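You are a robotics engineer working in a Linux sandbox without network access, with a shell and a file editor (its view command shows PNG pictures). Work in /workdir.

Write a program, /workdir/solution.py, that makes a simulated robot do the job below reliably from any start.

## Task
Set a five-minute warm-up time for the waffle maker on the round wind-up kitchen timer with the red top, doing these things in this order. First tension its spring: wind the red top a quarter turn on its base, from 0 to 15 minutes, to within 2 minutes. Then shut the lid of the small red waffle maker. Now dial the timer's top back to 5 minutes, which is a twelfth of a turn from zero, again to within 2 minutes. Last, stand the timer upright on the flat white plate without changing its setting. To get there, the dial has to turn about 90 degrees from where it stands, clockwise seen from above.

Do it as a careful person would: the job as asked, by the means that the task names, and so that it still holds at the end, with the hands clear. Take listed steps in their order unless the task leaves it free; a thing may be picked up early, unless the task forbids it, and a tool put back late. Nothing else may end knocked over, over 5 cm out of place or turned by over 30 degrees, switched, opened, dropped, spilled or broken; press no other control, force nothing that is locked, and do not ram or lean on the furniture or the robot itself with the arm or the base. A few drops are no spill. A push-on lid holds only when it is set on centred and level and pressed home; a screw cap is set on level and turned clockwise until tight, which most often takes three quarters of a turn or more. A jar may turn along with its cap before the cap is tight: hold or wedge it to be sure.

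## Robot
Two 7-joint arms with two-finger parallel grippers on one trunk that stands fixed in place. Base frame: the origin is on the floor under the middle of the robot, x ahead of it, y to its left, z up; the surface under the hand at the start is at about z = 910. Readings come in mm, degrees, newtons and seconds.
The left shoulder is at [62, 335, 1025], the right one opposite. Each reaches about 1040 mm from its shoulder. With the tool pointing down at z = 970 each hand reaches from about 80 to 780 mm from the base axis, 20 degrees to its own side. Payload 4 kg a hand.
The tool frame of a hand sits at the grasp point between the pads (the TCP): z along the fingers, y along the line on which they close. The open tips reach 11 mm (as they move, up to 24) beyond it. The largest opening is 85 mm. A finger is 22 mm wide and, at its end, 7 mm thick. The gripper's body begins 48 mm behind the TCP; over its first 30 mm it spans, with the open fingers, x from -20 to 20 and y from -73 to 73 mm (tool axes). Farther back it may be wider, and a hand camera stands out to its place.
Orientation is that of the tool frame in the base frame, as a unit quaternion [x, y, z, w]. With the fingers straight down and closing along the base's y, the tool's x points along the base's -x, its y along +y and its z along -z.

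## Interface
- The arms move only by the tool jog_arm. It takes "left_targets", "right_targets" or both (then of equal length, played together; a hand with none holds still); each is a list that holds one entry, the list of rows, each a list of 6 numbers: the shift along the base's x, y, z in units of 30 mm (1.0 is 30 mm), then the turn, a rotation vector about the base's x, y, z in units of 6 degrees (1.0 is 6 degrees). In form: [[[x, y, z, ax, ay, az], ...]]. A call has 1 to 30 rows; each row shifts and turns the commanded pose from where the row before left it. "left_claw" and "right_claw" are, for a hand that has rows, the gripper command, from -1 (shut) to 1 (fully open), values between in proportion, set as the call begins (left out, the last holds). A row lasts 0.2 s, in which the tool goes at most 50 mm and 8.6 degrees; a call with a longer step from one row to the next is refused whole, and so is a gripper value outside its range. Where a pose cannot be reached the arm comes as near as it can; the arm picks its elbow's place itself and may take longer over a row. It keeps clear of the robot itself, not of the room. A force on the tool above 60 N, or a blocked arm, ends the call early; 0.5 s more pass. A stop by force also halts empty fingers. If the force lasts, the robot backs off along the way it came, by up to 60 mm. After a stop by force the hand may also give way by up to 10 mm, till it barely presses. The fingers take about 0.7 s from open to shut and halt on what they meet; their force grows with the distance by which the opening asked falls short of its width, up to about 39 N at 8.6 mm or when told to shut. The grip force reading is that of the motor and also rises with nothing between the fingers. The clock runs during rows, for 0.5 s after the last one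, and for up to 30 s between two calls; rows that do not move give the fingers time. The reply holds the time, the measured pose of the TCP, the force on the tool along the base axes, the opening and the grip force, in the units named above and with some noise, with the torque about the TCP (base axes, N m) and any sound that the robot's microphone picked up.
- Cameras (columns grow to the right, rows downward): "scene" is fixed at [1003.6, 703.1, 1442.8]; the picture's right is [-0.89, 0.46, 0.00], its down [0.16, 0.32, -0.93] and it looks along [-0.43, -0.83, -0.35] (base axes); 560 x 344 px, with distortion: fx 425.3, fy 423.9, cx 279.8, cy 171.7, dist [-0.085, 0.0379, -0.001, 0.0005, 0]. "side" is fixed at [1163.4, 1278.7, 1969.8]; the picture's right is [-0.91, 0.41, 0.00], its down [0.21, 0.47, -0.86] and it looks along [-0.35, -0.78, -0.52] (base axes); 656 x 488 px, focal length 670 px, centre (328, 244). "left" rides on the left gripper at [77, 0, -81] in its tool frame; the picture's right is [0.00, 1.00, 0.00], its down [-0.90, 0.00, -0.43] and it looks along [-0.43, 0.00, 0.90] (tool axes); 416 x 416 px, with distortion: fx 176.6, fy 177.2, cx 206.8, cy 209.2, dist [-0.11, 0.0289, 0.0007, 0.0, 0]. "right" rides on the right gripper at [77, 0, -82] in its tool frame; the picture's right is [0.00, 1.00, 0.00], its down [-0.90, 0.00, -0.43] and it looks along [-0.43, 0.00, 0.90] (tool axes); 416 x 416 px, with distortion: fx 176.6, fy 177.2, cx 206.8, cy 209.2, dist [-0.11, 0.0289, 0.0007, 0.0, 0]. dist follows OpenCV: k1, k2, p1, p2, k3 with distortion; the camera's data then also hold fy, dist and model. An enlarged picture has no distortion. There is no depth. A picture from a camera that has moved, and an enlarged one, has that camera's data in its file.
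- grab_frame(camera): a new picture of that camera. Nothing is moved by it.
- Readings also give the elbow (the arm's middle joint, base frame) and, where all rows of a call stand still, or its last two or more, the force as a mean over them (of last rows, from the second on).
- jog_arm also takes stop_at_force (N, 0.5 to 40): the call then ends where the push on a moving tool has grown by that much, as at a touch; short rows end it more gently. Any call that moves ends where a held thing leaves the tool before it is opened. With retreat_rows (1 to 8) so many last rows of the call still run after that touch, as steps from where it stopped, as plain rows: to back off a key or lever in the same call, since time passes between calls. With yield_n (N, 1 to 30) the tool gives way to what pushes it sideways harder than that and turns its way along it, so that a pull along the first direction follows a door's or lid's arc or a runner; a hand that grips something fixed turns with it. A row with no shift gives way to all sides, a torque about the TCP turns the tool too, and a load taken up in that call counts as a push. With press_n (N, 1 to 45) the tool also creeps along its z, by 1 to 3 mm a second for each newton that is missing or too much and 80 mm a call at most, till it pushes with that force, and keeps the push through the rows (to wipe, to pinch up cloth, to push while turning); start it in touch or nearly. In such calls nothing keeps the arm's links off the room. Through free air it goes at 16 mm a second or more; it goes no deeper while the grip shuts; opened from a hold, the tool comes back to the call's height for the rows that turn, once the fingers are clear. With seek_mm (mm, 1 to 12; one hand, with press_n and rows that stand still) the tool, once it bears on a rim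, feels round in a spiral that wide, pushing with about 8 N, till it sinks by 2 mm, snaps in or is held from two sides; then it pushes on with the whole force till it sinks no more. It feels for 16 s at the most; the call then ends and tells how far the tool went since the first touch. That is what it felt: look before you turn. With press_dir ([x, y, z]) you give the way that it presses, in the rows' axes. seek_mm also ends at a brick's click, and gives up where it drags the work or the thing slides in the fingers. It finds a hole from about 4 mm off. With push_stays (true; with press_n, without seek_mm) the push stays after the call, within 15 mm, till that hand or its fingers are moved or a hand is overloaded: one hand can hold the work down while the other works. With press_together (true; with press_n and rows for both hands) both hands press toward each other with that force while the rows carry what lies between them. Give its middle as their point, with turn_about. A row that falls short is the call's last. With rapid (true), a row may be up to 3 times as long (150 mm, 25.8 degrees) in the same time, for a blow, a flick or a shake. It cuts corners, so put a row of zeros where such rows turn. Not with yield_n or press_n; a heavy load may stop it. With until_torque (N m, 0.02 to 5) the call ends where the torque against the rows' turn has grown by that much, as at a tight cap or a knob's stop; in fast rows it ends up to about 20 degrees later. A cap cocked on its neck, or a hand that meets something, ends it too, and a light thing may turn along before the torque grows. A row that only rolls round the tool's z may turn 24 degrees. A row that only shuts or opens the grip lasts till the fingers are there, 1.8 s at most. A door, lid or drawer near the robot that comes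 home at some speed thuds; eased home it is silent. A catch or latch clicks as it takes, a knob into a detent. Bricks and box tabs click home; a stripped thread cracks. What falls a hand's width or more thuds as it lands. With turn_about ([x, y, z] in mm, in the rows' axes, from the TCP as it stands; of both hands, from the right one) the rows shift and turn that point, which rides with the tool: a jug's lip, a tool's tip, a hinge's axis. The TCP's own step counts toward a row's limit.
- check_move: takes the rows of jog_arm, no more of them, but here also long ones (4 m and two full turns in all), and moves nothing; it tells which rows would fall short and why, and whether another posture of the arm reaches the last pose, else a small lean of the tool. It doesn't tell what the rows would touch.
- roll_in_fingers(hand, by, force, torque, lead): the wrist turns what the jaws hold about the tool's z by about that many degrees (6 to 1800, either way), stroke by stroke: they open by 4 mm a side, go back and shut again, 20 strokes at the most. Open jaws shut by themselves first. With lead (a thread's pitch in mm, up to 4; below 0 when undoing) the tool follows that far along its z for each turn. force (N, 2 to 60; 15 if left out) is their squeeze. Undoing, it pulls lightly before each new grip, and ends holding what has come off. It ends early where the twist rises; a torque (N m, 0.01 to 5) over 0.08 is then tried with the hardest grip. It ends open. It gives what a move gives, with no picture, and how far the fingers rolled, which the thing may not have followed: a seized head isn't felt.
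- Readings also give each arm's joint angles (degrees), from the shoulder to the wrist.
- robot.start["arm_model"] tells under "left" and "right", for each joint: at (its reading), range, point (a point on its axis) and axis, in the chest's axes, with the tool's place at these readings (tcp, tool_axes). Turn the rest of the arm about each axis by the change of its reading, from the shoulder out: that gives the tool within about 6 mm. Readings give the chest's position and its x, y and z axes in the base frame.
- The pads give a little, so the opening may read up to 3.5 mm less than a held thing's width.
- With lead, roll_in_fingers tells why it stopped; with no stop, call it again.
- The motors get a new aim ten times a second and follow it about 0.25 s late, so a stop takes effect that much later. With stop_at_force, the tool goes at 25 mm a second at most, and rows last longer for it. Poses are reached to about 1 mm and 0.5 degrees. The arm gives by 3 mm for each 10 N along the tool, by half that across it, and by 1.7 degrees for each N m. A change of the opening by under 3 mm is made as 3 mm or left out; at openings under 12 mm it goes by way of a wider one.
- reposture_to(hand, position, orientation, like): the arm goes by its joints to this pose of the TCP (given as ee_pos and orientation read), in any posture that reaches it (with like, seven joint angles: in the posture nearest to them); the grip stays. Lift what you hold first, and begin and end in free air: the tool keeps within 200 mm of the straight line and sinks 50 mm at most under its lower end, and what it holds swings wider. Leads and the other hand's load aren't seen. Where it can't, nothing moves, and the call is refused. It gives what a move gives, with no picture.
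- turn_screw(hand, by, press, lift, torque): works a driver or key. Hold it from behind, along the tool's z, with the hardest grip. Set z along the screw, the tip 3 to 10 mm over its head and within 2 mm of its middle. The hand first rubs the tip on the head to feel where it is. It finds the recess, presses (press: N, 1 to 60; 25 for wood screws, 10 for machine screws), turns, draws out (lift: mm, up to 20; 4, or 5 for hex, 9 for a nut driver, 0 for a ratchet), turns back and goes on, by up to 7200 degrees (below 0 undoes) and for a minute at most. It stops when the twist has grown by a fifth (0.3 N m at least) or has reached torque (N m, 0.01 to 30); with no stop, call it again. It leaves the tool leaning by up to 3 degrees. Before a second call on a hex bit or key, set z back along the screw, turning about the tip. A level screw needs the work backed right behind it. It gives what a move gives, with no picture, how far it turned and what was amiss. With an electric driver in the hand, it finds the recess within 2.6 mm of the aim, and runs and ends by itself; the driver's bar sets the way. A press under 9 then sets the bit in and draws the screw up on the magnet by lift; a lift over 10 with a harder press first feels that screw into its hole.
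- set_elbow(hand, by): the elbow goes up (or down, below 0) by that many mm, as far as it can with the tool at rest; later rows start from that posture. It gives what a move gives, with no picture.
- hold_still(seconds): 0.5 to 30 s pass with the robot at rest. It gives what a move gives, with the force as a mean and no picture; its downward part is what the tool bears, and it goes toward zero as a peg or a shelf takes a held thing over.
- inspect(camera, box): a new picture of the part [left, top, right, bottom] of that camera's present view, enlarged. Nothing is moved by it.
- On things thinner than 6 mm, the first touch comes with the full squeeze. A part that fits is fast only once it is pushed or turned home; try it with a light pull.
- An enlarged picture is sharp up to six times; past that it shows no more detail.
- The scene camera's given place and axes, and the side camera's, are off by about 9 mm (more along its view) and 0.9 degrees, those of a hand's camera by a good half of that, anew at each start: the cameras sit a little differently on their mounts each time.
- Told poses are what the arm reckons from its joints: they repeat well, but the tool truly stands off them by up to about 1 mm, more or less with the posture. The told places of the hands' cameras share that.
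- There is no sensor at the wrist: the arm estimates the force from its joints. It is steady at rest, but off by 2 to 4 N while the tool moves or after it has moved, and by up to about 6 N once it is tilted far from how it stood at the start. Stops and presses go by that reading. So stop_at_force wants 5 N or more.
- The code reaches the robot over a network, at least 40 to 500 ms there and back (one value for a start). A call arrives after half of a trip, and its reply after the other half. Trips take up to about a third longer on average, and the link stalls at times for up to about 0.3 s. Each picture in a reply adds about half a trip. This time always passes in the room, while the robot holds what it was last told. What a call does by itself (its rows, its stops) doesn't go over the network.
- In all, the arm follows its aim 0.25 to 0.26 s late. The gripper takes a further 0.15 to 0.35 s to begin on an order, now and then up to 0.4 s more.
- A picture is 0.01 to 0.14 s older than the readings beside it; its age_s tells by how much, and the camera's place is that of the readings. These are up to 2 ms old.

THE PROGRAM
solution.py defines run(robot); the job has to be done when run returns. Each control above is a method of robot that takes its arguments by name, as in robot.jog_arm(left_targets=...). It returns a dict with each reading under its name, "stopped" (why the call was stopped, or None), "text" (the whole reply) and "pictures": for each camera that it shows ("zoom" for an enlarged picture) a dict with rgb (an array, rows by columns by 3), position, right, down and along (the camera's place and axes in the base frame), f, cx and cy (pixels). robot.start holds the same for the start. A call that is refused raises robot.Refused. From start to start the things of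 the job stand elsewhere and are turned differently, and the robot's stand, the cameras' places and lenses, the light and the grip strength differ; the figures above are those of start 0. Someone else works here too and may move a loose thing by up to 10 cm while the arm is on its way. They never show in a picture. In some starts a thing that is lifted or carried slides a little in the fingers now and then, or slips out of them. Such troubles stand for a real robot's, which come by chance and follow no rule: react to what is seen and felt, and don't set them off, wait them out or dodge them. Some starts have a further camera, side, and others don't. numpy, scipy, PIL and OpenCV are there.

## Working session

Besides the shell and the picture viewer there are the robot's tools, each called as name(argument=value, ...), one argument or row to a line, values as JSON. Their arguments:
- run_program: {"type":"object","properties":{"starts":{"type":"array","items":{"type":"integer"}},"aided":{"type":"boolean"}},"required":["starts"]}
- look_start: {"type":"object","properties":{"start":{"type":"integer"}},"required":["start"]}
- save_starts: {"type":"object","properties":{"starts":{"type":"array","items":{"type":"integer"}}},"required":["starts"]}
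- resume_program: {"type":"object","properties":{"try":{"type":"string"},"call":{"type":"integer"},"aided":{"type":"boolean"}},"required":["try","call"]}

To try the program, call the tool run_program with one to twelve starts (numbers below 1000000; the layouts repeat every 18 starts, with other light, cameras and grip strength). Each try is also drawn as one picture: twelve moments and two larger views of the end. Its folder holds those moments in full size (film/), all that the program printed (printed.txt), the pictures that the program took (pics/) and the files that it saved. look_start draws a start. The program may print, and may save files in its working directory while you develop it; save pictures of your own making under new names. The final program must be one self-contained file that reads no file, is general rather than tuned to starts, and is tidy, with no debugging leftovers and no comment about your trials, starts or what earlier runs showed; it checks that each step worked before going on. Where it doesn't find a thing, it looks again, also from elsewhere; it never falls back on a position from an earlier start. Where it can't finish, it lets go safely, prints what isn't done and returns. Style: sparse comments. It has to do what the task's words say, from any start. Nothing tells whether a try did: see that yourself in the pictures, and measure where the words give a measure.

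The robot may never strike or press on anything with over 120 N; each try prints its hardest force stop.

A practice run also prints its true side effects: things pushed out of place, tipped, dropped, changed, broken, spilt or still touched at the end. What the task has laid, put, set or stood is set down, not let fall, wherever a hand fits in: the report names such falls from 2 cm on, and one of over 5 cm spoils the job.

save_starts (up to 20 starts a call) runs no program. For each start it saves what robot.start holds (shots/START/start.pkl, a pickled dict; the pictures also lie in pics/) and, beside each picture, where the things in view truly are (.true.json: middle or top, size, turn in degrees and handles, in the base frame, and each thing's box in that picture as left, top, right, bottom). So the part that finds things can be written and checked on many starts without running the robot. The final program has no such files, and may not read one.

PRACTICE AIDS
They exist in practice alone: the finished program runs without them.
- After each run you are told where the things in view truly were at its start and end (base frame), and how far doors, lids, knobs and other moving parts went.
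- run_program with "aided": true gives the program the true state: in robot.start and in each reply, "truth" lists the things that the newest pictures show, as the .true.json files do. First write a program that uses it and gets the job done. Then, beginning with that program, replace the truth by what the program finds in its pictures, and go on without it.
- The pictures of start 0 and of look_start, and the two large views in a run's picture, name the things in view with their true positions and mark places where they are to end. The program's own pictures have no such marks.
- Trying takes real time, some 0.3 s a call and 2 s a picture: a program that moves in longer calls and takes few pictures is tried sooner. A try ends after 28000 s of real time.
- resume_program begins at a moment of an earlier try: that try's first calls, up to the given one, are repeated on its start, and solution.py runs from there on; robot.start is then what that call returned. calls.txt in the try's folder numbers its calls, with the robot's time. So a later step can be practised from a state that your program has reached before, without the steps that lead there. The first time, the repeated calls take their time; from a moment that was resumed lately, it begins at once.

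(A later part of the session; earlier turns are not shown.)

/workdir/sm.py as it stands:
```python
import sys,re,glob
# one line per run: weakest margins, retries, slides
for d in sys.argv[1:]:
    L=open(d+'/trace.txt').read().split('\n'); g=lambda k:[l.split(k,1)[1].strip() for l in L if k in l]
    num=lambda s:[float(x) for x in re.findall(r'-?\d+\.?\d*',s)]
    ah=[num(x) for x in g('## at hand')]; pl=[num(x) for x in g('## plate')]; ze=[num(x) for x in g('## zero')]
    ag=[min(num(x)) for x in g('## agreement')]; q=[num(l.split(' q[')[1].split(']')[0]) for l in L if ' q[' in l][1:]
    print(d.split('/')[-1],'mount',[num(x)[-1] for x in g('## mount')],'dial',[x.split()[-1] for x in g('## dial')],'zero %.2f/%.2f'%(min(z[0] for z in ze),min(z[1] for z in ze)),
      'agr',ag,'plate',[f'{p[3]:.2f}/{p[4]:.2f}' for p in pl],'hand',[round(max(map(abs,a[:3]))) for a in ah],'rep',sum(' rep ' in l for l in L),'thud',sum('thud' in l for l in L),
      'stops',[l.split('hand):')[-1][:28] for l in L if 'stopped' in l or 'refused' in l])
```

run_program(
  starts=[114,115,116,117,118,119,120,121,122,123,124,125],
  aided=true,
)

```text
start 114: the program ran to its end; ended at 218 s after 140 calls; force stops 0; side effects: none; picture: runs/012_start114/film.png
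truly, at the start (base frame, mm): dial middle [352.0, -401.0, 958.0], turned to 0.0 degrees (shut 0.0, open 355.0); waffle maker lid middle [901.0, -135.0, 1036.0], turned to 114.0 degrees (shut 0.0, open 114.0); kitchen timer middle [352.0, -401.0, 927.0], turned -113.0 degrees; side plate middle [292.0, -147.0, 920.0], turned 122.0 degrees; cereal bowl middle [514.0, 177.0, 962.0], turned -90.0 degrees; sweetener bottle cap middle [468.0, -215.0, 917.0], turned -90.0 degrees; cinnamon shaker flap middle [670.0, -85.0, 1073.0], turned to 88.0 degrees (shut 0.0, open 110.0); teaspoon measure middle [545.0, -63.0, 935.0], turned 166.0 degrees; half teaspoon measure middle [570.0, -43.0, 933.0], turned 160.0 degrees; cinnamon shaker cap middle [670.0, -86.0, 1047.0], turned -124.0 degrees; amber sweetener bottle middle [599.0, -106.0, 976.0], turned -90.0 degrees; tablespoon measure middle [581.0, -15.0, 938.0], turned 173.0 degrees; mixing beaker middle [685.0, 49.0, 1023.0], turned 84.0 degrees; cinnamon shaker middle [670.0, -86.0, 990.0], turned -124.0 degrees; blender button middle [525.0, -432.0, 969.0], slid to -0.0 (shut 0.0, open 3.0); cream cheese slice middle [699.0, 48.0, 989.0]
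truly, at the end (base frame, mm): dial middle [291.0, -145.0, 964.0], turned to 30.1 degrees (shut 0.0, open 355.0); waffle maker lid middle [855.0, -41.0, 1002.0], turned to -0.0 degrees (shut 0.0, open 114.0); kitchen timer middle [291.0, -145.0, 933.0], turned -114.0 degrees; side plate middle [292.0, -147.0, 920.0], turned 122.0 degrees; sweetener bottle cap middle [468.0, -215.0, 917.0], turned -90.0 degrees; teaspoon measure middle [545.0, -63.0, 935.0], turned 166.0 degrees; amber sweetener bottle middle [599.0, -106.0, 976.0], turned -90.0 degrees; half teaspoon measure middle [570.0, -43.0, 933.0], turned 160.0 degrees
truly, parts that move: dial turns from 0 (shut) to 355 (open) degrees: 0 at the start, 0 to 94.7 on the way, 30.1 at the end; waffle maker lid turns from 0 (shut) to 114 (open) degrees: 114 at the start, -0 to 114 on the way, -0 at the end; cinnamon shaker flap turns from 0 (shut) to 110 (open) degrees: 88 at the start, 88 to 88 on the way, 88 at the end; blender button slides from 0 (shut) to 3 (open) mm: -0 at the start, -0 to -0 on the way, -0 at the end; left gadget drawer slides from 0 (shut) to 360 (open) mm: 0 at the start, 0 to 0 on the way, 0 at the end; cutlery drawer slides from 0 (shut) to 360 (open) mm: 0 at the start, 0 to 0 on the way, 0 at the end; salt mill button slides from 0 (shut) to 3 (open) mm: -0 at the start, -0 to -0 on the way, -0 at the end; pepper mill button slides from 0 (shut) to 3 (open) mm: -0 at the start, -0 to -0 on the way, -0 at the end
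Done: the lid is shut and the timer stands on the plate at 5.1 minutes.

start 115: the program ran to its end; ended at 255 s after 169 calls; force stops 0; side effects: none; picture: runs/012_start115/film.png
truly, at the start (base frame, mm): dial middle [438.0, -252.0, 958.0], turned to 0.0 degrees (shut 0.0, open 355.0); waffle maker lid middle [901.0, -85.0, 1036.0], turned to 114.0 degrees (shut 0.0, open 114.0); kitchen timer middle [438.0, -252.0, 927.0], turned -133.0 degrees; side plate middle [325.0, 97.0, 920.0], turned 12.0 degrees; cereal bowl middle [515.0, 227.0, 962.0], turned -90.0 degrees; cinnamon shaker flap middle [670.0, -35.0, 1073.0], turned to 88.0 degrees (shut 0.0, open 110.0); teaspoon measure middle [545.0, -13.0, 935.0], turned 166.0 degrees; half teaspoon measure middle [570.0, 7.0, 933.0], turned 160.0 degrees; cinnamon shaker cap middle [670.0, -36.0, 1047.0], turned -124.0 degrees; amber sweetener bottle middle [599.0, -57.0, 976.0], turned -90.0 degrees; sweetener bottle cap middle [468.0, -165.0, 917.0], turned -90.0 degrees; tablespoon measure middle [581.0, 35.0, 938.0], turned 173.0 degrees; mixing beaker middle [685.0, 99.0, 1023.0], turned 84.0 degrees; cinnamon shaker middle [670.0, -36.0, 990.0], turned -124.0 degrees; blender button middle [525.0, -382.0, 969.0], slid to -0.0 (shut 0.0, open 3.0); cream cheese slice middle [699.0, 97.0, 989.0]
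truly, at the end (base frame, mm): dial middle [327.0, 96.0, 964.0], turned to 28.5 degrees (shut 0.0, open 355.0); waffle maker lid middle [856.0, 10.0, 1002.0], turned to -0.0 degrees (shut 0.0, open 114.0); kitchen timer middle [327.0, 96.0, 933.0], turned -137.0 degrees; side plate middle [325.0, 97.0, 920.0], turned 12.0 degrees; cereal bowl middle [515.0, 227.0, 962.0], turned -90.0 degrees; teaspoon measure middle [545.0, -13.0, 935.0], turned 166.0 degrees; half teaspoon measure middle [570.0, 7.0, 933.0], turned 160.0 degrees; tablespoon measure middle [581.0, 35.0, 938.0], turned 173.0 degrees; amber sweetener bottle middle [599.0, -57.0, 976.0], turned -90.0 degrees; cinnamon shaker flap middle [670.0, -35.0, 1073.0], turned to 88.0 degrees (shut 0.0, open 110.0); mixing beaker middle [685.0, 99.0, 1023.0], turned 84.0 degrees; sweetener bottle cap middle [468.0, -165.0, 917.0], turned -90.0 degrees; cinnamon shaker cap middle [670.0, -36.0, 1047.0], turned -124.0 degrees
truly, parts that move: dial turns from 0 (shut) to 355 (open) degrees: 0 at the start, 0 to 95 on the way, 28.5 at the end; waffle maker lid turns from 0 (shut) to 114 (open) degrees: 114 at the start, -0 to 114 on the way, -0 at the end; cinnamon shaker flap turns from 0 (shut) to 110 (open) degrees: 88 at the start, 88 to 88 on the way, 88 at the end; blender button slides from 0 (shut) to 3 (open) mm: -0 at the start, -0 to -0 on the way, -0 at the end; salt mill button slides from 0 (shut) to 3 (open) mm: -0 at the start, -0 to -0 on the way, -0 at the end; pepper mill button slides from 0 (shut) to 3 (open) mm: -0 at the start, -0 to -0 on the way, -0 at the end; waffle maker dial turns from 0 (shut) to 90 (open) degrees: 0 at the start, 0 to 0 on the way, 0 at the end; mint box lid turns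 from 0 (shut) to 100 (open) degrees: -0 at the start, -0 to -0 on the way, -0 at the end
Done: the lid is shut and the timer stands on the plate at 4.8 minutes.

start 116: the program ran to its end; ended at 200 s after 139 calls; force stops 0; side effects: none; picture: runs/012_start116/film.png
truly, at the start (base frame, mm): dial middle [280.0, -181.0, 958.0], turned to 0.0 degrees (shut 0.0, open 355.0); waffle maker lid middle [901.0, -35.0, 1036.0], turned to 114.0 degrees (shut 0.0, open 114.0); kitchen timer middle [280.0, -181.0, 927.0], turned 52.0 degrees; side plate middle [358.0, 61.0, 920.0], turned 96.0 degrees; sweetener bottle cap middle [468.0, -115.0, 917.0], turned -90.0 degrees; blender button middle [525.0, -332.0, 969.0], slid to -0.0 (shut 0.0, open 3.0); cereal bowl middle [515.0, 277.0, 962.0], turned -90.0 degrees; stick blender middle [525.0, -441.0, 940.0], turned -90.0 degrees; cinnamon shaker flap middle [670.0, 15.0, 1073.0], turned to 88.0 degrees (shut 0.0, open 110.0); teaspoon measure middle [545.0, 37.0, 935.0], turned 166.0 degrees; amber sweetener bottle middle [599.0, -7.0, 976.0], turned -90.0 degrees; half teaspoon measure middle [570.0, 57.0, 933.0], turned 160.0 degrees; cinnamon shaker cap middle [671.0, 14.0, 1047.0], turned -124.0 degrees; tablespoon measure middle [581.0, 85.0, 938.0], turned 173.0 degrees; mixing beaker middle [685.0, 149.0, 1023.0], turned 84.0 degrees; berry cup middle [653.0, -155.0, 938.0], turned -90.0 degrees
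truly, at the end (base frame, mm): dial middle [359.0, 60.0, 964.0], turned to 30.2 degrees (shut 0.0, open 355.0); waffle maker lid middle [855.0, 59.0, 1002.0], turned to -0.0 degrees (shut 0.0, open 114.0); kitchen timer middle [359.0, 60.0, 933.0], turned 50.0 degrees; side plate middle [358.0, 61.0, 920.0], turned 97.0 degrees; cinnamon shaker flap middle [670.0, 15.0, 1073.0], turned to 88.0 degrees (shut 0.0, open 110.0); amber sweetener bottle middle [599.0, -7.0, 976.0], turned -90.0 degrees; teaspoon measure middle [545.0, 37.0, 935.0], turned 166.0 degrees; cinnamon shaker cap middle [671.0, 14.0, 1047.0], turned -124.0 degrees; sweetener bottle cap middle [468.0, -115.0, 917.0], turned -90.0 degrees; half teaspoon measure middle [570.0, 57.0, 933.0], turned 160.0 degrees; tablespoon measure middle [581.0, 85.0, 938.0], turned 173.0 degrees; cinnamon shaker middle [671.0, 14.0, 990.0], turned -124.0 degrees; mixing beaker middle [685.0, 149.0, 1023.0], turned 84.0 degrees; cereal bowl middle [515.0, 277.0, 962.0], turned -90.0 degrees; cream cheese slice middle [699.0, 147.0, 989.0]; cream cheese lump middle [684.0, 145.0, 958.0]
truly, parts that move: dial turns from 0 (shut) to 355 (open) degrees: 0 at the start, 0 to 95.2 on the way, 30.2 at the end; waffle maker lid turns from 0 (shut) to 114 (open) degrees: 114 at the start, -0 to 114 on the way, -0 at the end; blender button slides from 0 (shut) to 3 (open) mm: -0 at the start, -0 to -0 on the way, -0 at the end; cinnamon shaker flap turns from 0 (shut) to 110 (open) degrees: 88 at the start, 88 to 88 on the way, 88 at the end; salt mill button slides from 0 (shut) to 3 (open) mm: -0 at the start, -0 to -0 on the way, -0 at the end; cutlery drawer slides from 0 (shut) to 360 (open) mm: 0 at the start,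 0 to 0 on the way, 0 at the end; pepper mill button slides from 0 (shut) to 3 (open) mm: -0 at the start, -0 to -0 on the way, -0 at the end; waffle maker dial turns from 0 (shut) to 90 (open) degrees: 0 at the start, 0 to 0 on the way, 0 at the end
Done: the lid is shut and the timer stands on the plate at 5.1 minutes.

start 117: the program ran to its end; ended at 347 s after 189 calls; force stops 0; side effects: none; picture: runs/012_start117/film.png
truly, at the start (base frame, mm): dial middle [341.0, -377.0, 958.0], turned to 0.0 degrees (shut 0.0, open 355.0); waffle maker lid middle [901.0, -85.0, 1036.0], turned to 114.0 degrees (shut 0.0, open 114.0); kitchen timer middle [341.0, -377.0, 927.0], turned -11.0 degrees; side plate middle [285.0, 198.0, 920.0], turned -89.0 degrees; sweetener bottle cap middle [468.0, -165.0, 917.0], turned -90.0 degrees; cinnamon shaker flap middle [670.0, -35.0, 1073.0], turned to 88.0 degrees (shut 0.0, open 110.0); cereal bowl middle [515.0, 227.0, 962.0], turned -90.0 degrees; teaspoon measure middle [545.0, -13.0, 935.0], turned 166.0 degrees; cinnamon shaker cap middle [670.0, -36.0, 1047.0], turned -124.0 degrees; half teaspoon measure middle [570.0, 7.0, 933.0], turned 160.0 degrees; amber sweetener bottle middle [599.0, -57.0, 976.0], turned -90.0 degrees; tablespoon measure middle [581.0, 35.0, 938.0], turned 173.0 degrees; blender button middle [525.0, -382.0, 969.0], slid to -0.0 (shut 0.0, open 3.0); mixing beaker middle [685.0, 99.0, 1023.0], turned 84.0 degrees; cinnamon shaker middle [670.0, -36.0, 990.0], turned -124.0 degrees; cream cheese slice middle [699.0, 97.0, 989.0]
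truly, at the end (base frame, mm): dial middle [287.0, 200.0, 964.0], turned to 32.1 degrees (shut 0.0, open 355.0); waffle maker lid middle [856.0, 9.0, 1002.0], turned to -0.0 degrees (shut 0.0, open 114.0); kitchen timer middle [287.0, 200.0, 933.0], turned -10.0 degrees; side plate middle [285.0, 198.0, 920.0], turned -89.0 degrees; cereal bowl middle [515.0, 227.0, 962.0], turned -90.0 degrees; teaspoon measure middle [545.0, -13.0, 935.0], turned 166.0 degrees; half teaspoon measure middle [570.0, 7.0, 933.0], turned 160.0 degrees; tablespoon measure middle [581.0, 35.0, 938.0], turned 173.0 degrees; amber sweetener bottle middle [599.0, -57.0, 976.0], turned -90.0 degrees; cinnamon shaker flap middle [670.0, -35.0, 1073.0], turned to 88.0 degrees (shut 0.0, open 110.0); mixing beaker middle [685.0, 99.0, 1023.0], turned 84.0 degrees; cinnamon shaker cap middle [670.0, -36.0, 1047.0], turned -124.0 degrees; sweetener bottle cap middle [468.0, -165.0, 917.0], turned -90.0 degrees
truly, parts that move: dial turns from 0 (shut) to 355 (open) degrees: 0 at the start, 0 to 95.4 on the way, 32.1 at the end; waffle maker lid turns from 0 (shut) to 114 (open) degrees: 114 at the start, -0 to 114 on the way, -0 at the end; cinnamon shaker flap turns from 0 (shut) to 110 (open) degrees: 88 at the start, 88 to 88 on the way, 88 at the end; blender button slides from 0 (shut) to 3 (open) mm: -0 at the start, -0 to -0 on the way, -0 at the end; cutlery drawer slides from 0 (shut) to 360 (open) mm: 0 at the start, 0 to 0 on the way, 0 at the end; salt mill button slides from 0 (shut) to 3 (open) mm: -0 at the start, -0 to -0 on the way, -0 at the end; pepper mill button slides from 0 (shut) to 3 (open) mm: -0 at the start, -0 to -0 on the way, -0 at the end; waffle maker dial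 turns from 0 (shut) to 90 (open) degrees: 0 at the start, 0 to 0 on the way, 0 at the end
Done: the lid is shut and the timer stands on the plate at 5.4 minutes.

start 118: the program ran to its end; ended at 254 s after 140 calls; force stops 0; side effects: none; picture: runs/012_start118/film.png
truly, at the start (base frame, mm): dial middle [415.0, -26.0, 958.0], turned to 0.0 degrees (shut 0.0, open 355.0); waffle maker lid middle [901.0, -85.0, 1036.0], turned to 114.0 degrees (shut 0.0, open 114.0); kitchen timer middle [415.0, -26.0, 927.0], turned 67.0 degrees; side plate middle [305.0, 166.0, 920.0], turned 116.0 degrees; cereal bowl middle [515.0, 227.0, 962.0], turned -90.0 degrees; sweetener bottle cap middle [468.0, -165.0, 917.0], turned -90.0 degrees; blender button middle [525.0, -382.0, 969.0], slid to -0.0 (shut 0.0, open 3.0); teaspoon measure middle [545.0, -13.0, 935.0], turned 166.0 degrees; cinnamon shaker flap middle [670.0, -35.0, 1073.0], turned to 88.0 degrees (shut 0.0, open 110.0); amber sweetener bottle middle [599.0, -57.0, 976.0], turned -90.0 degrees; half teaspoon measure middle [570.0, 7.0, 933.0], turned 160.0 degrees; tablespoon measure middle [581.0, 35.0, 938.0], turned 173.0 degrees; cinnamon shaker cap middle [670.0, -36.0, 1047.0], turned -124.0 degrees; mixing beaker middle [685.0, 99.0, 1023.0], turned 84.0 degrees; cream cheese slice middle [699.0, 97.0, 989.0]; stick blender middle [525.0, -491.0, 940.0], turned -90.0 degrees
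truly, at the end (base frame, mm): dial middle [306.0, 166.0, 964.0], turned to 30.3 degrees (shut 0.0, open 355.0); waffle maker lid middle [857.0, 9.0, 1002.0], turned to -0.0 degrees (shut 0.0, open 114.0); kitchen timer middle [306.0, 166.0, 933.0], turned 67.0 degrees; side plate middle [305.0, 166.0, 920.0], turned 116.0 degrees; cereal bowl middle [515.0, 227.0, 962.0], turned -90.0 degrees; teaspoon measure middle [545.0, -13.0, 935.0], turned 166.0 degrees; half teaspoon measure middle [570.0, 7.0, 933.0], turned 160.0 degrees; tablespoon measure middle [581.0, 35.0, 938.0], turned 173.0 degrees; cinnamon shaker flap middle [670.0, -35.0, 1073.0], turned to 88.0 degrees (shut 0.0, open 110.0); mixing beaker middle [685.0, 99.0, 1023.0], turned 84.0 degrees; amber sweetener bottle middle [599.0, -57.0, 976.0], turned -90.0 degrees; cinnamon shaker cap middle [670.0, -36.0, 1047.0], turned -124.0 degrees; cream cheese slice middle [699.0, 97.0, 989.0]; cream cheese lump middle [684.0, 95.0, 958.0]; cinnamon shaker middle [670.0, -36.0, 990.0], turned -124.0 degrees; sweetener bottle cap middle [468.0, -165.0, 917.0], turned -90.0 degrees
truly, parts that move: dial turns from 0 (shut) to 355 (open) degrees: 0 at the start, 0 to 95.4 on the way, 30.3 at the end; waffle maker lid turns from 0 (shut) to 114 (open) degrees: 114 at the start, -0 to 114 on the way, -0 at the end; blender button slides from 0 (shut) to 3 (open) mm: -0 at the start, -0 to -0 on the way, -0 at the end; cinnamon shaker flap turns from 0 (shut) to 110 (open) degrees: 88 at the start, 88 to 88 on the way, 88 at the end; pepper mill button slides from 0 (shut) to 3 (open) mm: -0 at the start, -0 to -0 on the way, -0 at the end; salt mill button slides from 0 (shut) to 3 (open) mm: -0 at the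 start, -0 to -0 on the way, -0 at the end; waffle maker dial turns from 0 (shut) to 90 (open) degrees: 0 at the start, 0 to 0 on the way, 0 at the end; mint box lid turns from 0 (shut) to 100 (open) degrees: -0 at the start, -0 to -0 on the way, -0 at the end
Done: the lid is shut and the timer stands on the plate at 5.1 minutes.

start 119: the program ran to its end; ended at 186 s after 140 calls; force stops 0; side effects: none; picture: runs/012_start119/film.png
truly, at the start (base frame, mm): dial middle [322.0, -208.0, 958.0], turned to 0.0 degrees (shut 0.0, open 355.0); waffle maker lid middle [901.0, -135.0, 1036.0], turned to 114.0 degrees (shut 0.0, open 114.0); kitchen timer middle [322.0, -208.0, 927.0], turned 110.0 degrees; side plate middle [343.0, -65.0, 920.0], turned -94.0 degrees; cereal bowl middle [514.0, 177.0, 962.0], turned -90.0 degrees; sweetener bottle cap middle [468.0, -215.0, 917.0], turned -90.0 degrees; teaspoon measure middle [545.0, -63.0, 935.0], turned 166.0 degrees; cinnamon shaker flap middle [670.0, -85.0, 1073.0], turned to 88.0 degrees (shut 0.0, open 110.0); half teaspoon measure middle [570.0, -43.0, 933.0], turned 160.0 degrees; tablespoon measure middle [581.0, -15.0, 938.0], turned 173.0 degrees; mixing beaker middle [685.0, 49.0, 1023.0], turned 84.0 degrees; cinnamon shaker cap middle [670.0, -86.0, 1047.0], turned -124.0 degrees; blender button middle [525.0, -432.0, 969.0], slid to -0.0 (shut 0.0, open 3.0); amber sweetener bottle middle [599.0, -106.0, 976.0], turned -90.0 degrees; cream cheese slice middle [699.0, 48.0, 989.0]; cream cheese lump middle [684.0, 46.0, 958.0]
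truly, at the end (base frame, mm): dial middle [345.0, -62.0, 964.0], turned to 32.0 degrees (shut 0.0, open 355.0); waffle maker lid middle [855.0, -40.0, 1002.0], turned to -0.0 degrees (shut 0.0, open 114.0); kitchen timer middle [345.0, -62.0, 933.0], turned 110.0 degrees; side plate middle [343.0, -65.0, 920.0], turned -94.0 degrees; cinnamon shaker flap middle [670.0, -85.0, 1073.0], turned to 88.0 degrees (shut 0.0, open 110.0); teaspoon measure middle [545.0, -63.0, 935.0], turned 166.0 degrees; amber sweetener bottle middle [599.0, -106.0, 976.0], turned -90.0 degrees; cinnamon shaker cap middle [670.0, -86.0, 1047.0], turned -124.0 degrees; half teaspoon measure middle [570.0, -43.0, 933.0], turned 160.0 degrees; tablespoon measure middle [581.0, -15.0, 938.0], turned 173.0 degrees; sweetener bottle cap middle [468.0, -215.0, 917.0], turned -90.0 degrees; cereal bowl middle [514.0, 177.0, 962.0], turned -90.0 degrees; cinnamon shaker middle [670.0, -86.0, 990.0], turned -124.0 degrees; mixing beaker middle [685.0, 49.0, 1023.0], turned 84.0 degrees; cream cheese slice middle [699.0, 48.0, 989.0]; cream cheese lump middle [684.0, 46.0, 958.0]
truly, parts that move: dial turns from 0 (shut) to 355 (open) degrees: 0 at the start, 0 to 95.4 on the way, 32 at the end; waffle maker lid turns from 0 (shut) to 114 (open) degrees: 114 at the start, -0 to 114 on the way, -0 at the end; cinnamon shaker flap turns from 0 (shut) to 110 (open) degrees: 88 at the start, 88 to 88 on the way, 88 at the end; blender button slides from 0 (shut) to 3 (open) mm: -0 at the start, -0 to -0 on the way, -0 at the end; cutlery drawer slides from 0 (shut) to 360 (open) mm: 0 at the start, 0 to 0 on the way, 0 at the end; left gadget drawer slides from 0 (shut) to 360 (open) mm: 0 at the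 start, 0 to 0 on the way, 0 at the end; pepper mill button slides from 0 (shut) to 3 (open) mm: -0 at the start, -0 to -0 on the way, -0 at the end; salt mill button slides from 0 (shut) to 3 (open) mm: -0 at the start, -0 to -0 on the way, -0 at the end
Done: the lid is shut and the timer stands on the plate at 5.4 minutes.

start 120: the program ran to its end; ended at 231 s after 167 calls; force stops 0; side effects: none; picture: runs/012_start120/film.png
truly, at the start (base frame, mm): dial middle [426.0, -231.0, 958.0], turned to 0.0 degrees (shut 0.0, open 355.0); waffle maker lid middle [951.0, -85.0, 1036.0], turned to 114.0 degrees (shut 0.0, open 114.0); kitchen timer middle [426.0, -231.0, 927.0], turned 103.0 degrees; side plate middle [355.0, 193.0, 920.0], turned 47.0 degrees; cereal bowl middle [565.0, 227.0, 962.0], turned -90.0 degrees; sweetener bottle cap middle [518.0, -165.0, 917.0], turned -90.0 degrees; teaspoon measure middle [595.0, -13.0, 935.0], turned 166.0 degrees; half teaspoon measure middle [620.0, 7.0, 933.0], turned 160.0 degrees; cinnamon shaker flap middle [720.0, -35.0, 1073.0], turned to 88.0 degrees (shut 0.0, open 110.0); tablespoon measure middle [631.0, 35.0, 938.0], turned 173.0 degrees; amber sweetener bottle middle [649.0, -57.0, 976.0], turned -90.0 degrees; cinnamon shaker cap middle [720.0, -36.0, 1047.0], turned -124.0 degrees; blender button middle [575.0, -382.0, 969.0], slid to -0.0 (shut 0.0, open 3.0); mixing beaker middle [735.0, 99.0, 1023.0], turned 84.0 degrees; cinnamon shaker middle [720.0, -36.0, 990.0], turned -124.0 degrees
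truly, at the end (base frame, mm): dial middle [354.0, 193.0, 964.0], turned to 27.4 degrees (shut 0.0, open 355.0); waffle maker lid middle [905.0, 9.0, 1002.0], turned to -0.0 degrees (shut 0.0, open 114.0); kitchen timer middle [354.0, 193.0, 933.0], turned 94.0 degrees; side plate middle [355.0, 193.0, 920.0], turned 47.0 degrees; cereal bowl middle [565.0, 227.0, 962.0], turned -90.0 degrees; tablespoon measure middle [631.0, 35.0, 938.0], turned 173.0 degrees; half teaspoon measure middle [620.0, 7.0, 933.0], turned 160.0 degrees; teaspoon measure middle [595.0, -13.0, 935.0], turned 166.0 degrees; mixing beaker middle [735.0, 99.0, 1023.0], turned 84.0 degrees; cream cheese lump middle [734.0, 95.0, 958.0]; cream cheese slice middle [749.0, 97.0, 989.0]; amber sweetener bottle middle [649.0, -57.0, 976.0], turned -90.0 degrees; cinnamon shaker flap middle [720.0, -35.0, 1073.0], turned to 88.0 degrees (shut 0.0, open 110.0); cinnamon shaker cap middle [720.0, -36.0, 1047.0], turned -124.0 degrees; cinnamon shaker middle [720.0, -36.0, 990.0], turned -124.0 degrees; sweetener bottle cap middle [518.0, -165.0, 917.0], turned -90.0 degrees
truly, parts that move: dial turns from 0 (shut) to 355 (open) degrees: 0 at the start, 0 to 92.5 on the way, 27.4 at the end; waffle maker lid turns from 0 (shut) to 114 (open) degrees: 114 at the start, -0 to 114 on the way, -0 at the end; cinnamon shaker flap turns from 0 (shut) to 110 (open) degrees: 88 at the start, 88 to 88 on the way, 88 at the end; blender button slides from 0 (shut) to 3 (open) mm: -0 at the start, -0 to -0 on the way, -0 at the end; cutlery drawer slides from 0 (shut) to 360 (open) mm: 0 at the start, 0 to 0 on the way, 0 at the end; salt mill button slides from 0 (shut) to 3 (open) mm: -0 at the start,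 -0 to -0 on the way, -0 at the end; pepper mill button slides from 0 (shut) to 3 (open) mm: -0 at the start, -0 to -0 on the way, -0 at the end; waffle maker dial turns from 0 (shut) to 90 (open) degrees: 0 at the start, 0 to 0 on the way, 0 at the end
Done: the lid is shut and the timer stands on the plate at 4.6 minutes.

start 121: the program ran to its end; ended at 355 s after 185 calls; force stops 0; side effects: none; picture: runs/012_start121/film.png
truly, at the start (base frame, mm): dial middle [369.0, -281.0, 958.0], turned to 0.0 degrees (shut 0.0, open 355.0); waffle maker lid middle [901.0, -35.0, 1036.0], turned to 114.0 degrees (shut 0.0, open 114.0); kitchen timer middle [369.0, -281.0, 927.0], turned -130.0 degrees; side plate middle [279.0, 100.0, 920.0], turned -39.0 degrees; sweetener bottle cap middle [468.0, -115.0, 917.0], turned -90.0 degrees; blender button middle [525.0, -332.0, 969.0], slid to -0.0 (shut 0.0, open 3.0); cereal bowl middle [515.0, 277.0, 962.0], turned -90.0 degrees; cinnamon shaker flap middle [670.0, 15.0, 1073.0], turned to 88.0 degrees (shut 0.0, open 110.0); teaspoon measure middle [545.0, 37.0, 935.0], turned 166.0 degrees; stick blender middle [525.0, -441.0, 940.0], turned -90.0 degrees; half teaspoon measure middle [570.0, 57.0, 933.0], turned 160.0 degrees; cinnamon shaker cap middle [671.0, 14.0, 1047.0], turned -124.0 degrees; amber sweetener bottle middle [599.0, -7.0, 976.0], turned -90.0 degrees; tablespoon measure middle [581.0, 85.0, 938.0], turned 173.0 degrees; mixing beaker middle [685.0, 149.0, 1023.0], turned 84.0 degrees; cinnamon shaker middle [671.0, 14.0, 990.0], turned -124.0 degrees
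truly, at the end (base frame, mm): dial middle [282.0, 100.0, 964.0], turned to 29.1 degrees (shut 0.0, open 355.0); waffle maker lid middle [855.0, 60.0, 1002.0], turned to -0.0 degrees (shut 0.0, open 114.0); kitchen timer middle [282.0, 100.0, 933.0], turned -135.0 degrees; side plate middle [279.0, 100.0, 920.0], turned -39.0 degrees; cereal bowl middle [515.0, 277.0, 962.0], turned -90.0 degrees; teaspoon measure middle [545.0, 37.0, 935.0], turned 166.0 degrees; half teaspoon measure middle [570.0, 57.0, 933.0], turned 160.0 degrees; sweetener bottle cap middle [468.0, -115.0, 917.0], turned -90.0 degrees; tablespoon measure middle [581.0, 85.0, 938.0], turned 173.0 degrees
truly, parts that move: dial turns from 0 (shut) to 355 (open) degrees: 0 at the start, 0 to 94.7 on the way, 29.1 at the end; waffle maker lid turns from 0 (shut) to 114 (open) degrees: 114 at the start, -0 to 114 on the way, -0 at the end; blender button slides from 0 (shut) to 3 (open) mm: -0 at the start, -0 to -0 on the way, -0 at the end; cinnamon shaker flap turns from 0 (shut) to 110 (open) degrees: 88 at the start, 88 to 88 on the way, 88 at the end; salt mill button slides from 0 (shut) to 3 (open) mm: -0 at the start, -0 to -0 on the way, -0 at the end; pepper mill button slides from 0 (shut) to 3 (open) mm: -0 at the start, -0 to -0 on the way, -0 at the end; waffle maker dial turns from 0 (shut) to 90 (open) degrees: 0 at the start, 0 to 0 on the way, 0 at the end; mint box lid turns from 0 (shut) to 100 (open) degrees: -0 at the start, -0 to -0 on the way, -0 at the end
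Done: the lid is shut and the timer stands on the plate at 4.9 minutes.

start 122: the program ran to its end; ended at 248 s after 143 calls; force stops 0; side effects: none; picture: runs/012_start122/film.png
truly, at the start (base frame, mm): dial middle [383.0, -334.0, 958.0], turned to 0.0 degrees (shut 0.0, open 355.0); waffle maker lid middle [901.0, -85.0, 1036.0], turned to 114.0 degrees (shut 0.0, open 114.0); kitchen timer middle [383.0, -334.0, 927.0], turned -39.0 degrees; side plate middle [257.0, 10.0, 920.0], turned 88.0 degrees; cereal bowl middle [515.0, 227.0, 962.0], turned -90.0 degrees; sweetener bottle cap middle [468.0, -165.0, 917.0], turned -90.0 degrees; teaspoon measure middle [545.0, -13.0, 935.0], turned 166.0 degrees; cinnamon shaker flap middle [670.0, -35.0, 1073.0], turned to 88.0 degrees (shut 0.0, open 110.0); blender button middle [525.0, -382.0, 969.0], slid to -0.0 (shut 0.0, open 3.0); half teaspoon measure middle [570.0, 7.0, 933.0], turned 160.0 degrees; tablespoon measure middle [581.0, 35.0, 938.0], turned 173.0 degrees; cinnamon shaker cap middle [670.0, -36.0, 1047.0], turned -124.0 degrees; amber sweetener bottle middle [599.0, -57.0, 976.0], turned -90.0 degrees; mixing beaker middle [685.0, 99.0, 1023.0], turned 84.0 degrees; cream cheese slice middle [699.0, 97.0, 989.0]; stick blender middle [525.0, -491.0, 940.0], turned -90.0 degrees
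truly, at the end (base frame, mm): dial middle [260.0, 10.0, 964.0], turned to 31.5 degrees (shut 0.0, open 355.0); waffle maker lid middle [855.0, 9.0, 1002.0], turned to -0.0 degrees (shut 0.0, open 114.0); kitchen timer middle [260.0, 10.0, 933.0], turned -37.0 degrees; side plate middle [257.0, 10.0, 920.0], turned 88.0 degrees; sweetener bottle cap middle [468.0, -165.0, 917.0], turned -90.0 degrees; teaspoon measure middle [545.0, -13.0, 935.0], turned 166.0 degrees
truly, parts that move: dial turns from 0 (shut) to 355 (open) degrees: 0 at the start, 0 to 95.6 on the way, 31.5 at the end; waffle maker lid turns from 0 (shut) to 114 (open) degrees: 114 at the start, -0 to 114 on the way, -0 at the end; cinnamon shaker flap turns from 0 (shut) to 110 (open) degrees: 88 at the start, 88 to 88 on the way, 88 at the end; blender button slides from 0 (shut) to 3 (open) mm: -0 at the start, -0 to -0 on the way, -0 at the end; salt mill button slides from 0 (shut) to 3 (open) mm: -0 at the start, -0 to -0 on the way, -0 at the end; pepper mill button slides from 0 (shut) to 3 (open) mm: -0 at the start, -0 to -0 on the way, -0 at the end; cutlery drawer slides from 0 (shut) to 360 (open) mm: 0 at the start, 0 to 0 on the way, 0 at the end; waffle maker dial turns from 0 (shut) to 90 (open) degrees: 0 at the start, 0 to 0 on the way, 0 at the end
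Done: the lid is shut and the timer stands on the plate at 5.4 minutes.

start 123: the program ran to its end; ended at 211 s after 141 calls; force stops 0; side effects: none; picture: runs/012_start123/film.png
truly, at the start (base frame, mm): dial middle [488.0, -312.0, 958.0], turned to 0.0 degrees (shut 0.0, open 355.0); waffle maker lid middle [951.0, -85.0, 1036.0], turned to 114.0 degrees (shut 0.0, open 114.0); kitchen timer middle [488.0, -312.0, 927.0], turned 151.0 degrees; side plate middle [364.0, -86.0, 920.0], turned 160.0 degrees; cereal bowl middle [565.0, 227.0, 962.0], turned -90.0 degrees; sweetener bottle cap middle [518.0, -165.0, 917.0], turned -90.0 degrees; teaspoon measure middle [595.0, -13.0, 935.0], turned 166.0 degrees; half teaspoon measure middle [620.0, 7.0, 933.0], turned 160.0 degrees; cinnamon shaker flap middle [720.0, -35.0, 1073.0], turned to 88.0 degrees (shut 0.0, open 110.0); blender button middle [575.0, -382.0, 969.0], slid to -0.0 (shut 0.0, open 3.0); amber sweetener bottle middle [649.0, -57.0, 976.0], turned -90.0 degrees; tablespoon measure middle [631.0, 35.0, 938.0], turned 173.0 degrees; cinnamon shaker cap middle [720.0, -36.0, 1047.0], turned -124.0 degrees; mixing beaker middle [735.0, 99.0, 1023.0], turned 84.0 degrees; stick blender middle [575.0, -491.0, 940.0], turned -90.0 degrees; cinnamon shaker middle [720.0, -36.0, 990.0], turned -124.0 degrees
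truly, at the end (base frame, mm): dial middle [366.0, -87.0, 964.0], turned to 31.3 degrees (shut 0.0, open 355.0); waffle maker lid middle [905.0, 10.0, 1002.0], turned to -0.0 degrees (shut 0.0, open 114.0); kitchen timer middle [366.0, -87.0, 933.0], turned 151.0 degrees; side plate middle [364.0, -86.0, 920.0], turned 160.0 degrees; sweetener bottle cap middle [518.0, -165.0, 917.0], turned -90.0 degrees; teaspoon measure middle [595.0, -13.0, 935.0], turned 166.0 degrees; amber sweetener bottle middle [649.0, -57.0, 976.0], turned -90.0 degrees; cinnamon shaker flap middle [720.0, -35.0, 1073.0], turned to 88.0 degrees (shut 0.0, open 110.0); half teaspoon measure middle [620.0, 7.0, 933.0], turned 160.0 degrees; cinnamon shaker cap middle [720.0, -36.0, 1047.0], turned -124.0 degrees; tablespoon measure middle [631.0, 35.0, 938.0], turned 173.0 degrees; cinnamon shaker middle [720.0, -36.0, 990.0], turned -124.0 degrees; cereal bowl middle [565.0, 227.0, 962.0], turned -90.0 degrees; mixing beaker middle [735.0, 99.0, 1023.0], turned 84.0 degrees; cream cheese slice middle [749.0, 97.0, 989.0]; cream cheese lump middle [734.0, 95.0, 958.0]
truly, parts that move: dial turns from 0 (shut) to 355 (open) degrees: 0 at the start, 0 to 95.3 on the way, 31.3 at the end; waffle maker lid turns from 0 (shut) to 114 (open) degrees: 114 at the start, -0 to 114 on the way, -0 at the end; cinnamon shaker flap turns from 0 (shut) to 110 (open) degrees: 88 at the start, 88 to 88 on the way, 88 at the end; blender button slides from 0 (shut) to 3 (open) mm: -0 at the start, -0 to -0 on the way, -0 at the end; left gadget drawer slides from 0 (shut) to 360 (open) mm: 0 at the start, 0 to 0 on the way, 0 at the end; salt mill button slides from 0 (shut) to 3 (open) mm: -0 at the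 start, -0 to -0 on the way, -0 at the end; pepper mill button slides from 0 (shut) to 3 (open) mm: -0 at the start, -0 to -0 on the way, -0 at the end; waffle maker dial turns from 0 (shut) to 90 (open) degrees: 0 at the start, 0 to 0 on the way, 0 at the end
Done: the lid is shut and the timer stands on the plate at 5.3 minutes.

start 124: the program ran to its end; ended at 188 s after 140 calls; force stops 0; side effects: none; picture: runs/012_start124/film.png
truly, at the start (base frame, mm): dial middle [264.0, -132.0, 958.0], turned to 0.0 degrees (shut 0.0, open 355.0); waffle maker lid middle [901.0, -85.0, 1036.0], turned to 114.0 degrees (shut 0.0, open 114.0); kitchen timer middle [264.0, -132.0, 927.0], turned 97.0 degrees; side plate middle [282.0, 99.0, 920.0], turned -14.0 degrees; sweetener bottle cap middle [468.0, -165.0, 917.0], turned -90.0 degrees; cereal bowl middle [515.0, 227.0, 962.0], turned -90.0 degrees; blender button middle [525.0, -382.0, 969.0], slid to -0.0 (shut 0.0, open 3.0); amber sweetener bottle middle [599.0, -57.0, 976.0], turned -90.0 degrees; cinnamon shaker flap middle [670.0, -35.0, 1073.0], turned to 88.0 degrees (shut 0.0, open 110.0); teaspoon measure middle [545.0, -13.0, 935.0], turned 166.0 degrees; half teaspoon measure middle [570.0, 7.0, 933.0], turned 160.0 degrees; tablespoon measure middle [581.0, 35.0, 938.0], turned 173.0 degrees; stick blender middle [525.0, -491.0, 940.0], turned -90.0 degrees; cinnamon shaker cap middle [670.0, -36.0, 1047.0], turned -124.0 degrees; mixing beaker middle [685.0, 99.0, 1023.0], turned 84.0 degrees; cream cheese slice middle [699.0, 97.0, 989.0]
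truly, at the end (base frame, mm): dial middle [283.0, 98.0, 964.0], turned to 31.9 degrees (shut 0.0, open 355.0); waffle maker lid middle [855.0, 9.0, 1002.0], turned to -0.0 degrees (shut 0.0, open 114.0); kitchen timer middle [283.0, 98.0, 933.0], turned 97.0 degrees; side plate middle [282.0, 99.0, 920.0], turned -14.0 degrees; cereal bowl middle [515.0, 227.0, 962.0], turned -90.0 degrees; teaspoon measure middle [545.0, -13.0, 935.0], turned 166.0 degrees; half teaspoon measure middle [570.0, 7.0, 933.0], turned 160.0 degrees; tablespoon measure middle [581.0, 35.0, 938.0], turned 173.0 degrees; cinnamon shaker flap middle [670.0, -35.0, 1073.0], turned to 88.0 degrees (shut 0.0, open 110.0); amber sweetener bottle middle [599.0, -57.0, 976.0], turned -90.0 degrees; cinnamon shaker cap middle [670.0, -36.0, 1047.0], turned -124.0 degrees; mixing beaker middle [685.0, 99.0, 1023.0], turned 84.0 degrees; sweetener bottle cap middle [468.0, -165.0, 917.0], turned -90.0 degrees; cream cheese slice middle [699.0, 97.0, 989.0]; cinnamon shaker middle [670.0, -36.0, 990.0], turned -124.0 degrees; cream cheese lump middle [684.0, 95.0, 958.0]
truly, parts that move: dial turns from 0 (shut) to 355 (open) degrees: 0 at the start, 0 to 94.6 on the way, 31.9 at the end; waffle maker lid turns from 0 (shut) to 114 (open) degrees: 114 at the start, -0 to 114 on the way, -0 at the end; blender button slides from 0 (shut) to 3 (open) mm: -0 at the start, -0 to -0 on the way, -0 at the end; cinnamon shaker flap turns from 0 (shut) to 110 (open) degrees: 88 at the start, 88 to 88 on the way, 88 at the end; cutlery drawer slides from 0 (shut) to 360 (open) mm: 0 at the start, 0 to 0 on the way, 0 at the end; pepper mill button slides from 0 (shut) to 3 (open) mm: -0 at the start,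 -0 to -0 on the way, -0 at the end; salt mill button slides from 0 (shut) to 3 (open) mm: -0 at the start, -0 to -0 on the way, -0 at the end; waffle maker dial turns from 0 (shut) to 90 (open) degrees: 0 at the start, 0 to 0 on the way, 0 at the end
Done: the lid is shut and the timer stands on the plate at 5.4 minutes.

start 125: the program ran to its end; ended at 216 s after 145 calls; force stops 0; side effects: none; picture: runs/012_start125/film.png
truly, at the start (base frame, mm): dial middle [319.0, -240.0, 958.0], turned to 0.0 degrees (shut 0.0, open 355.0); waffle maker lid middle [901.0, -85.0, 1036.0], turned to 114.0 degrees (shut 0.0, open 114.0); kitchen timer middle [319.0, -240.0, 927.0], turned 179.0 degrees; side plate middle [271.0, 206.0, 920.0], turned 78.0 degrees; cereal bowl middle [515.0, 227.0, 962.0], turned -90.0 degrees; sweetener bottle cap middle [468.0, -165.0, 917.0], turned -90.0 degrees; blender button middle [525.0, -382.0, 969.0], slid to -0.0 (shut 0.0, open 3.0); teaspoon measure middle [545.0, -13.0, 935.0], turned 166.0 degrees; cinnamon shaker flap middle [670.0, -35.0, 1073.0], turned to 88.0 degrees (shut 0.0, open 110.0); half teaspoon measure middle [570.0, 7.0, 933.0], turned 160.0 degrees; tablespoon measure middle [581.0, 35.0, 938.0], turned 173.0 degrees; cinnamon shaker cap middle [670.0, -36.0, 1047.0], turned -124.0 degrees; amber sweetener bottle middle [599.0, -57.0, 976.0], turned -90.0 degrees; mixing beaker middle [685.0, 99.0, 1023.0], turned 84.0 degrees; stick blender middle [525.0, -491.0, 940.0], turned -90.0 degrees; cream cheese slice middle [699.0, 97.0, 989.0]
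truly, at the end (base frame, mm): dial middle [273.0, 207.0, 964.0], turned to 33.5 degrees (shut 0.0, open 355.0); waffle maker lid middle [855.0, 10.0, 1002.0], turned to -0.0 degrees (shut 0.0, open 114.0); kitchen timer middle [273.0, 207.0, 933.0], turned 171.0 degrees; side plate middle [271.0, 206.0, 920.0], turned 78.0 degrees; cereal bowl middle [515.0, 227.0, 962.0], turned -90.0 degrees; tablespoon measure middle [581.0, 35.0, 938.0], turned 173.0 degrees; teaspoon measure middle [545.0, -13.0, 935.0], turned 166.0 degrees; half teaspoon measure middle [570.0, 7.0, 933.0], turned 160.0 degrees; mixing beaker middle [685.0, 99.0, 1023.0], turned 84.0 degrees
truly, parts that move: dial turns from 0 (shut) to 355 (open) degrees: 0 at the start, 0 to 94.3 on the way, 33.5 at the end; waffle maker lid turns from 0 (shut) to 114 (open) degrees: 114 at the start, -0 to 114 on the way, -0 at the end; blender button slides from 0 (shut) to 3 (open) mm: -0 at the start, -0 to -0 on the way, -0 at the end; cinnamon shaker flap turns from 0 (shut) to 110 (open) degrees: 88 at the start, 88 to 88 on the way, 88 at the end; pepper mill button slides from 0 (shut) to 3 (open) mm: -0 at the start, -0 to -0 on the way, -0 at the end; salt mill button slides from 0 (shut) to 3 (open) mm: -0 at the start, -0 to -0 on the way, -0 at the end; waffle maker dial turns from 0 (shut) to 90 (open) degrees: 0 at the start, 0 to 0 on the way, 0 at the end; mint box lid turns from 0 (shut) to 100 (open) degrees: -0 at the start, -0 to -0 on the way, -0 at the end
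Done: the lid is shut and the timer stands on the plate at 5.6 minutes.
```

```bash
cd /workdir && python sm.py runs/012_* | cut -c1-420; for s in 115 117 120 121; do echo == $s; grep -E "left the tool|at hand|## end|thud" runs/012_start$s/trace.txt | cut -c1-170; done
```

```text
012_start114 mount [0.12] dial ['0.06', '15.60', '14.10', '5.50', '5.06'] zero 0.85/0.06 agr [0.51, 0.72, 0.82, 0.51] plate ['0.47/0.18', '0.53/0.16', '0.48/0.16'] hand [1, 0, 0, 2, 2] rep 4 thud 0 stops [' the force on the tool chang']
012_start115 mount [0.12] dial ['0.00', '15.60', '14.17', '5.54', '5.29', '5.12', '4.77'] zero 0.84/0.08 agr [0.58, 0.75, 0.76, 0.71] plate ['0.35/0.22', '0.35/0.24', '0.41/0.15', '0.38/0.16'] hand [1, 1, 2, 1, 1, 1] rep 5 thud 0 stops [' the held thing left the too', ' the force on the tool chang']
012_start116 mount [0.17] dial ['0.00', '15.71', '14.25', '5.67', '5.08'] zero 0.88/0.09 agr [0.7, 0.76, 0.72, 0.68] plate ['0.35/0.19', '0.46/0.18', '0.35/0.18'] hand [0, 1, 1, 1, 0] rep 3 thud 0 stops [' the force on the tool chang']
012_start117 mount [0.09] dial ['-0.02', '15.67', '13.88', '5.48', '4.98', '4.69', '5.44', '5.38'] zero 0.89/0.09 agr [0.68, 0.76, 0.74, 0.71] plate ['0.41/0.19', '0.45/0.23', '0.40/0.19', '0.44/0.19'] hand [0, 1, 1, 1, 1, 2, 2] rep 3 thud 0 stops [' the held thing left the too', ' the force on the tool chang']
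012_start118 mount [0.14] dial ['0.00', '15.71', '13.92', '5.50', '5.12'] zero 0.84/0.07 agr [0.52, 0.75, 0.77, 0.68] plate ['0.38/0.20', '0.44/0.15', '0.41/0.17'] hand [1, 1, 1, 3, 3] rep 4 thud 0 stops [' the force on the tool chang']
012_start119 mount [0.12] dial ['0.02', '15.77', '14.35', '5.69', '5.40'] zero 0.84/0.08 agr [0.63, 0.77, 0.76, 0.71] plate ['0.44/0.17', '0.46/0.19', '0.34/0.18'] hand [1, 0, 0, 1, 1] rep 4 thud 0 stops [' the force on the tool chang']
012_start120 mount [0.13] dial ['-0.02', '15.23', '13.77', '5.60', '5.17', '4.96', '4.62'] zero 0.87/0.10 agr [0.39, 0.76, 0.76, 0.68] plate ['0.41/0.22', '0.42/0.21', '0.53/0.18', '0.49/0.15'] hand [1, 1, 1, 1, 1, 1] rep 3 thud 1 stops [' the held thing left the too', ' the force on the tool chang']
012_start121 mount [0.09] dial ['0.02', '15.50', '13.67', '5.42', '4.52', '4.21', '5.33', '4.92'] zero 0.89/0.09 agr [0.62, 0.74, 0.8, 0.65] plate ['0.36/0.20', '0.31/0.16', '0.35/0.20', '0.36/0.17'] hand [0, 0, 1, 0, 1, 1, 2] rep 4 thud 0 stops [' the held thing left the too', ' the force on the tool chang']
012_start122 mount [0.15] dial ['0.00', '15.75', '14.12', '5.83', '5.40'] zero 0.81/0.08 agr [0.68, 0.77, 0.77, 0.71] plate ['0.38/0.20', '0.36/0.16', '0.42/0.16'] hand [1, 1, 1, 2, 2] rep 3 thud 0 stops ['      ## refused it found no', ' the force on the tool chang']
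012_start123 mount [0.09] dial ['0.04', '15.73', '14.23', '5.62', '5.29'] zero 0.80/0.08 agr [0.66, 0.75, 0.69, 0.5] plate ['0.39/0.20', '0.47/0.19', '0.45/0.14'] hand [1, 1, 1, 1, 1] rep 5 thud 0 stops [' the force on the tool chang']
012_start124 mount [0.14] dial ['0.02', '15.60', '14.23', '5.60', '5.35'] zero 0.88/0.09 agr [0.54, 0.76, 0.79, 0.69] plate ['0.33/0.21', '0.43/0.16', '0.48/0.16'] hand [0, 1, 1, 2, 2] rep 3 thud 0 stops [' the force on the tool chang']
012_start125 mount [0.23] dial ['-0.02', '15.50', '14.04', '5.52', '5.62'] zero 0.86/0.09 agr [0.62, 0.76, 0.65, 0.71] plate ['0.42/0.18', '0.42/0.15', '0.42/0.13'] hand [1, 1, 2, 4, 4] rep 4 thud 1 stops [' the force on the tool chang']
== 115
      ## at hand [-0.32  0.53 -0.61] 0.15
      ## at hand [-0.36 -0.25 -0.99] 0.18
      ## at hand [-0.22 -0.51 -1.5 ] 0.16
193.9 jog 15 {} p[412.6, -158.4, 996.4] F[-3.1, 2.4, 3.2] w0.0 q[34, 14, 10, 100, -2, 66, -23] stopped in row 5 (right hand): the held thing left the tool; the commanded 
      ## end [ 424.91 -161.92  910.08] [328.  98. 930.] 5.29
      ## at hand [-0.76 -0.27 -0.64] 0.20
      ## at hand [ 0.45 -0.67  0.96] 0.50
      ## at hand [ 0.6  -0.43  0.69] 0.79
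      ## end [328.3   96.24 916.14] [328.  94. 930.] 4.77
== 117
      ## at hand [-0.15  0.39  0.03] 0.14
      ## at hand [ 0.23  0.47 -0.79] 0.14
      ## at hand [-0.22  0.13 -0.66] 0.18
239.2 jog 24 {} p[305.0, 2.4, 995.4] F[1.3, -0.5, 0.5] w0.0 q[52, 17, -2, 96, 1, 67, -54] stopped in row 16 (right hand): the held thing left the tool; the commanded pose
      ## end [304.84   3.49 909.56] [286. 200. 930.] 4.98
      ## at hand [ 0.65  0.57 -0.56] 0.11
      ## at hand [ 0.9  -0.15  0.74] 0.22
      ## at hand [ 1.53  0.76 -0.55] 0.50
      ## at hand [ 1.2   0.74 -2.2 ] 0.58
      ## end [287.18 201.31 915.57] [286. 200. 930.] 5.38
== 120
      ## at hand [-0.34 -0.29 -0.55] 0.16
115.7 jog 23 {'stop_at_force': 14, 'right_claw': 1.0, 'lid': -0.0} p[883.1, 56.1, 1012.5] F[-1.0, -0.6, 0.8] w85.3 q[10, 66, -27, 30, -12, 42, 86]  ['heard: thud']
      ## at hand [-0.6   0.88 -0.33] 0.18
      ## at hand [ 0.06  0.77 -0.46] 0.18
177.3 jog 4 {} p[427.9, -232.6, 995.8] F[0.2, -1.7, 8.2] w0.0 q[26, 12, 13, 102, -3, 65, -11] stopped in row 4 (right hand): the held thing left the tool; the commanded p
      ## end [ 417.18 -222.46  909.94] [356. 192. 930.] 5.17
      ## at hand [-0.31  0.16 -0.86] 0.19
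      ## at hand [ 1.16 -0.3   0.77] 0.57
      ## at hand [0.78 0.01 0.65] 0.54
      ## end [352.81 192.39 916.12] [354. 192. 930.] 4.62
== 121
      ## at hand [-0.31  0.26 -0.5 ] 0.11
      ## at hand [-0.44  0.15  0.42] 0.16
      ## at hand [-0.5   0.26 -1.28] 0.16
238.3 jog 4 {} p[370.4, -283.1, 996.2] F[-2.8, -2.5, 3.3] w16.8 q[12, 4, 4, 112, -1, 63, -8] stopped in row 4 (right hand): the held thing left the tool; the commanded po
      ## end [ 369.05 -269.15  910.37] [280. 100. 930.] 4.52
      ## at hand [-0.11  0.05  0.21] 0.17
      ## at hand [ 0.41  1.2  -0.01] 0.17
      ## at hand [1.35 0.48 1.4 ] 0.49
      ## at hand [1.13 0.42 1.7 ] 0.43
      ## end [281.25  99.63 916.26] [282.  98. 930.] 4.92
```

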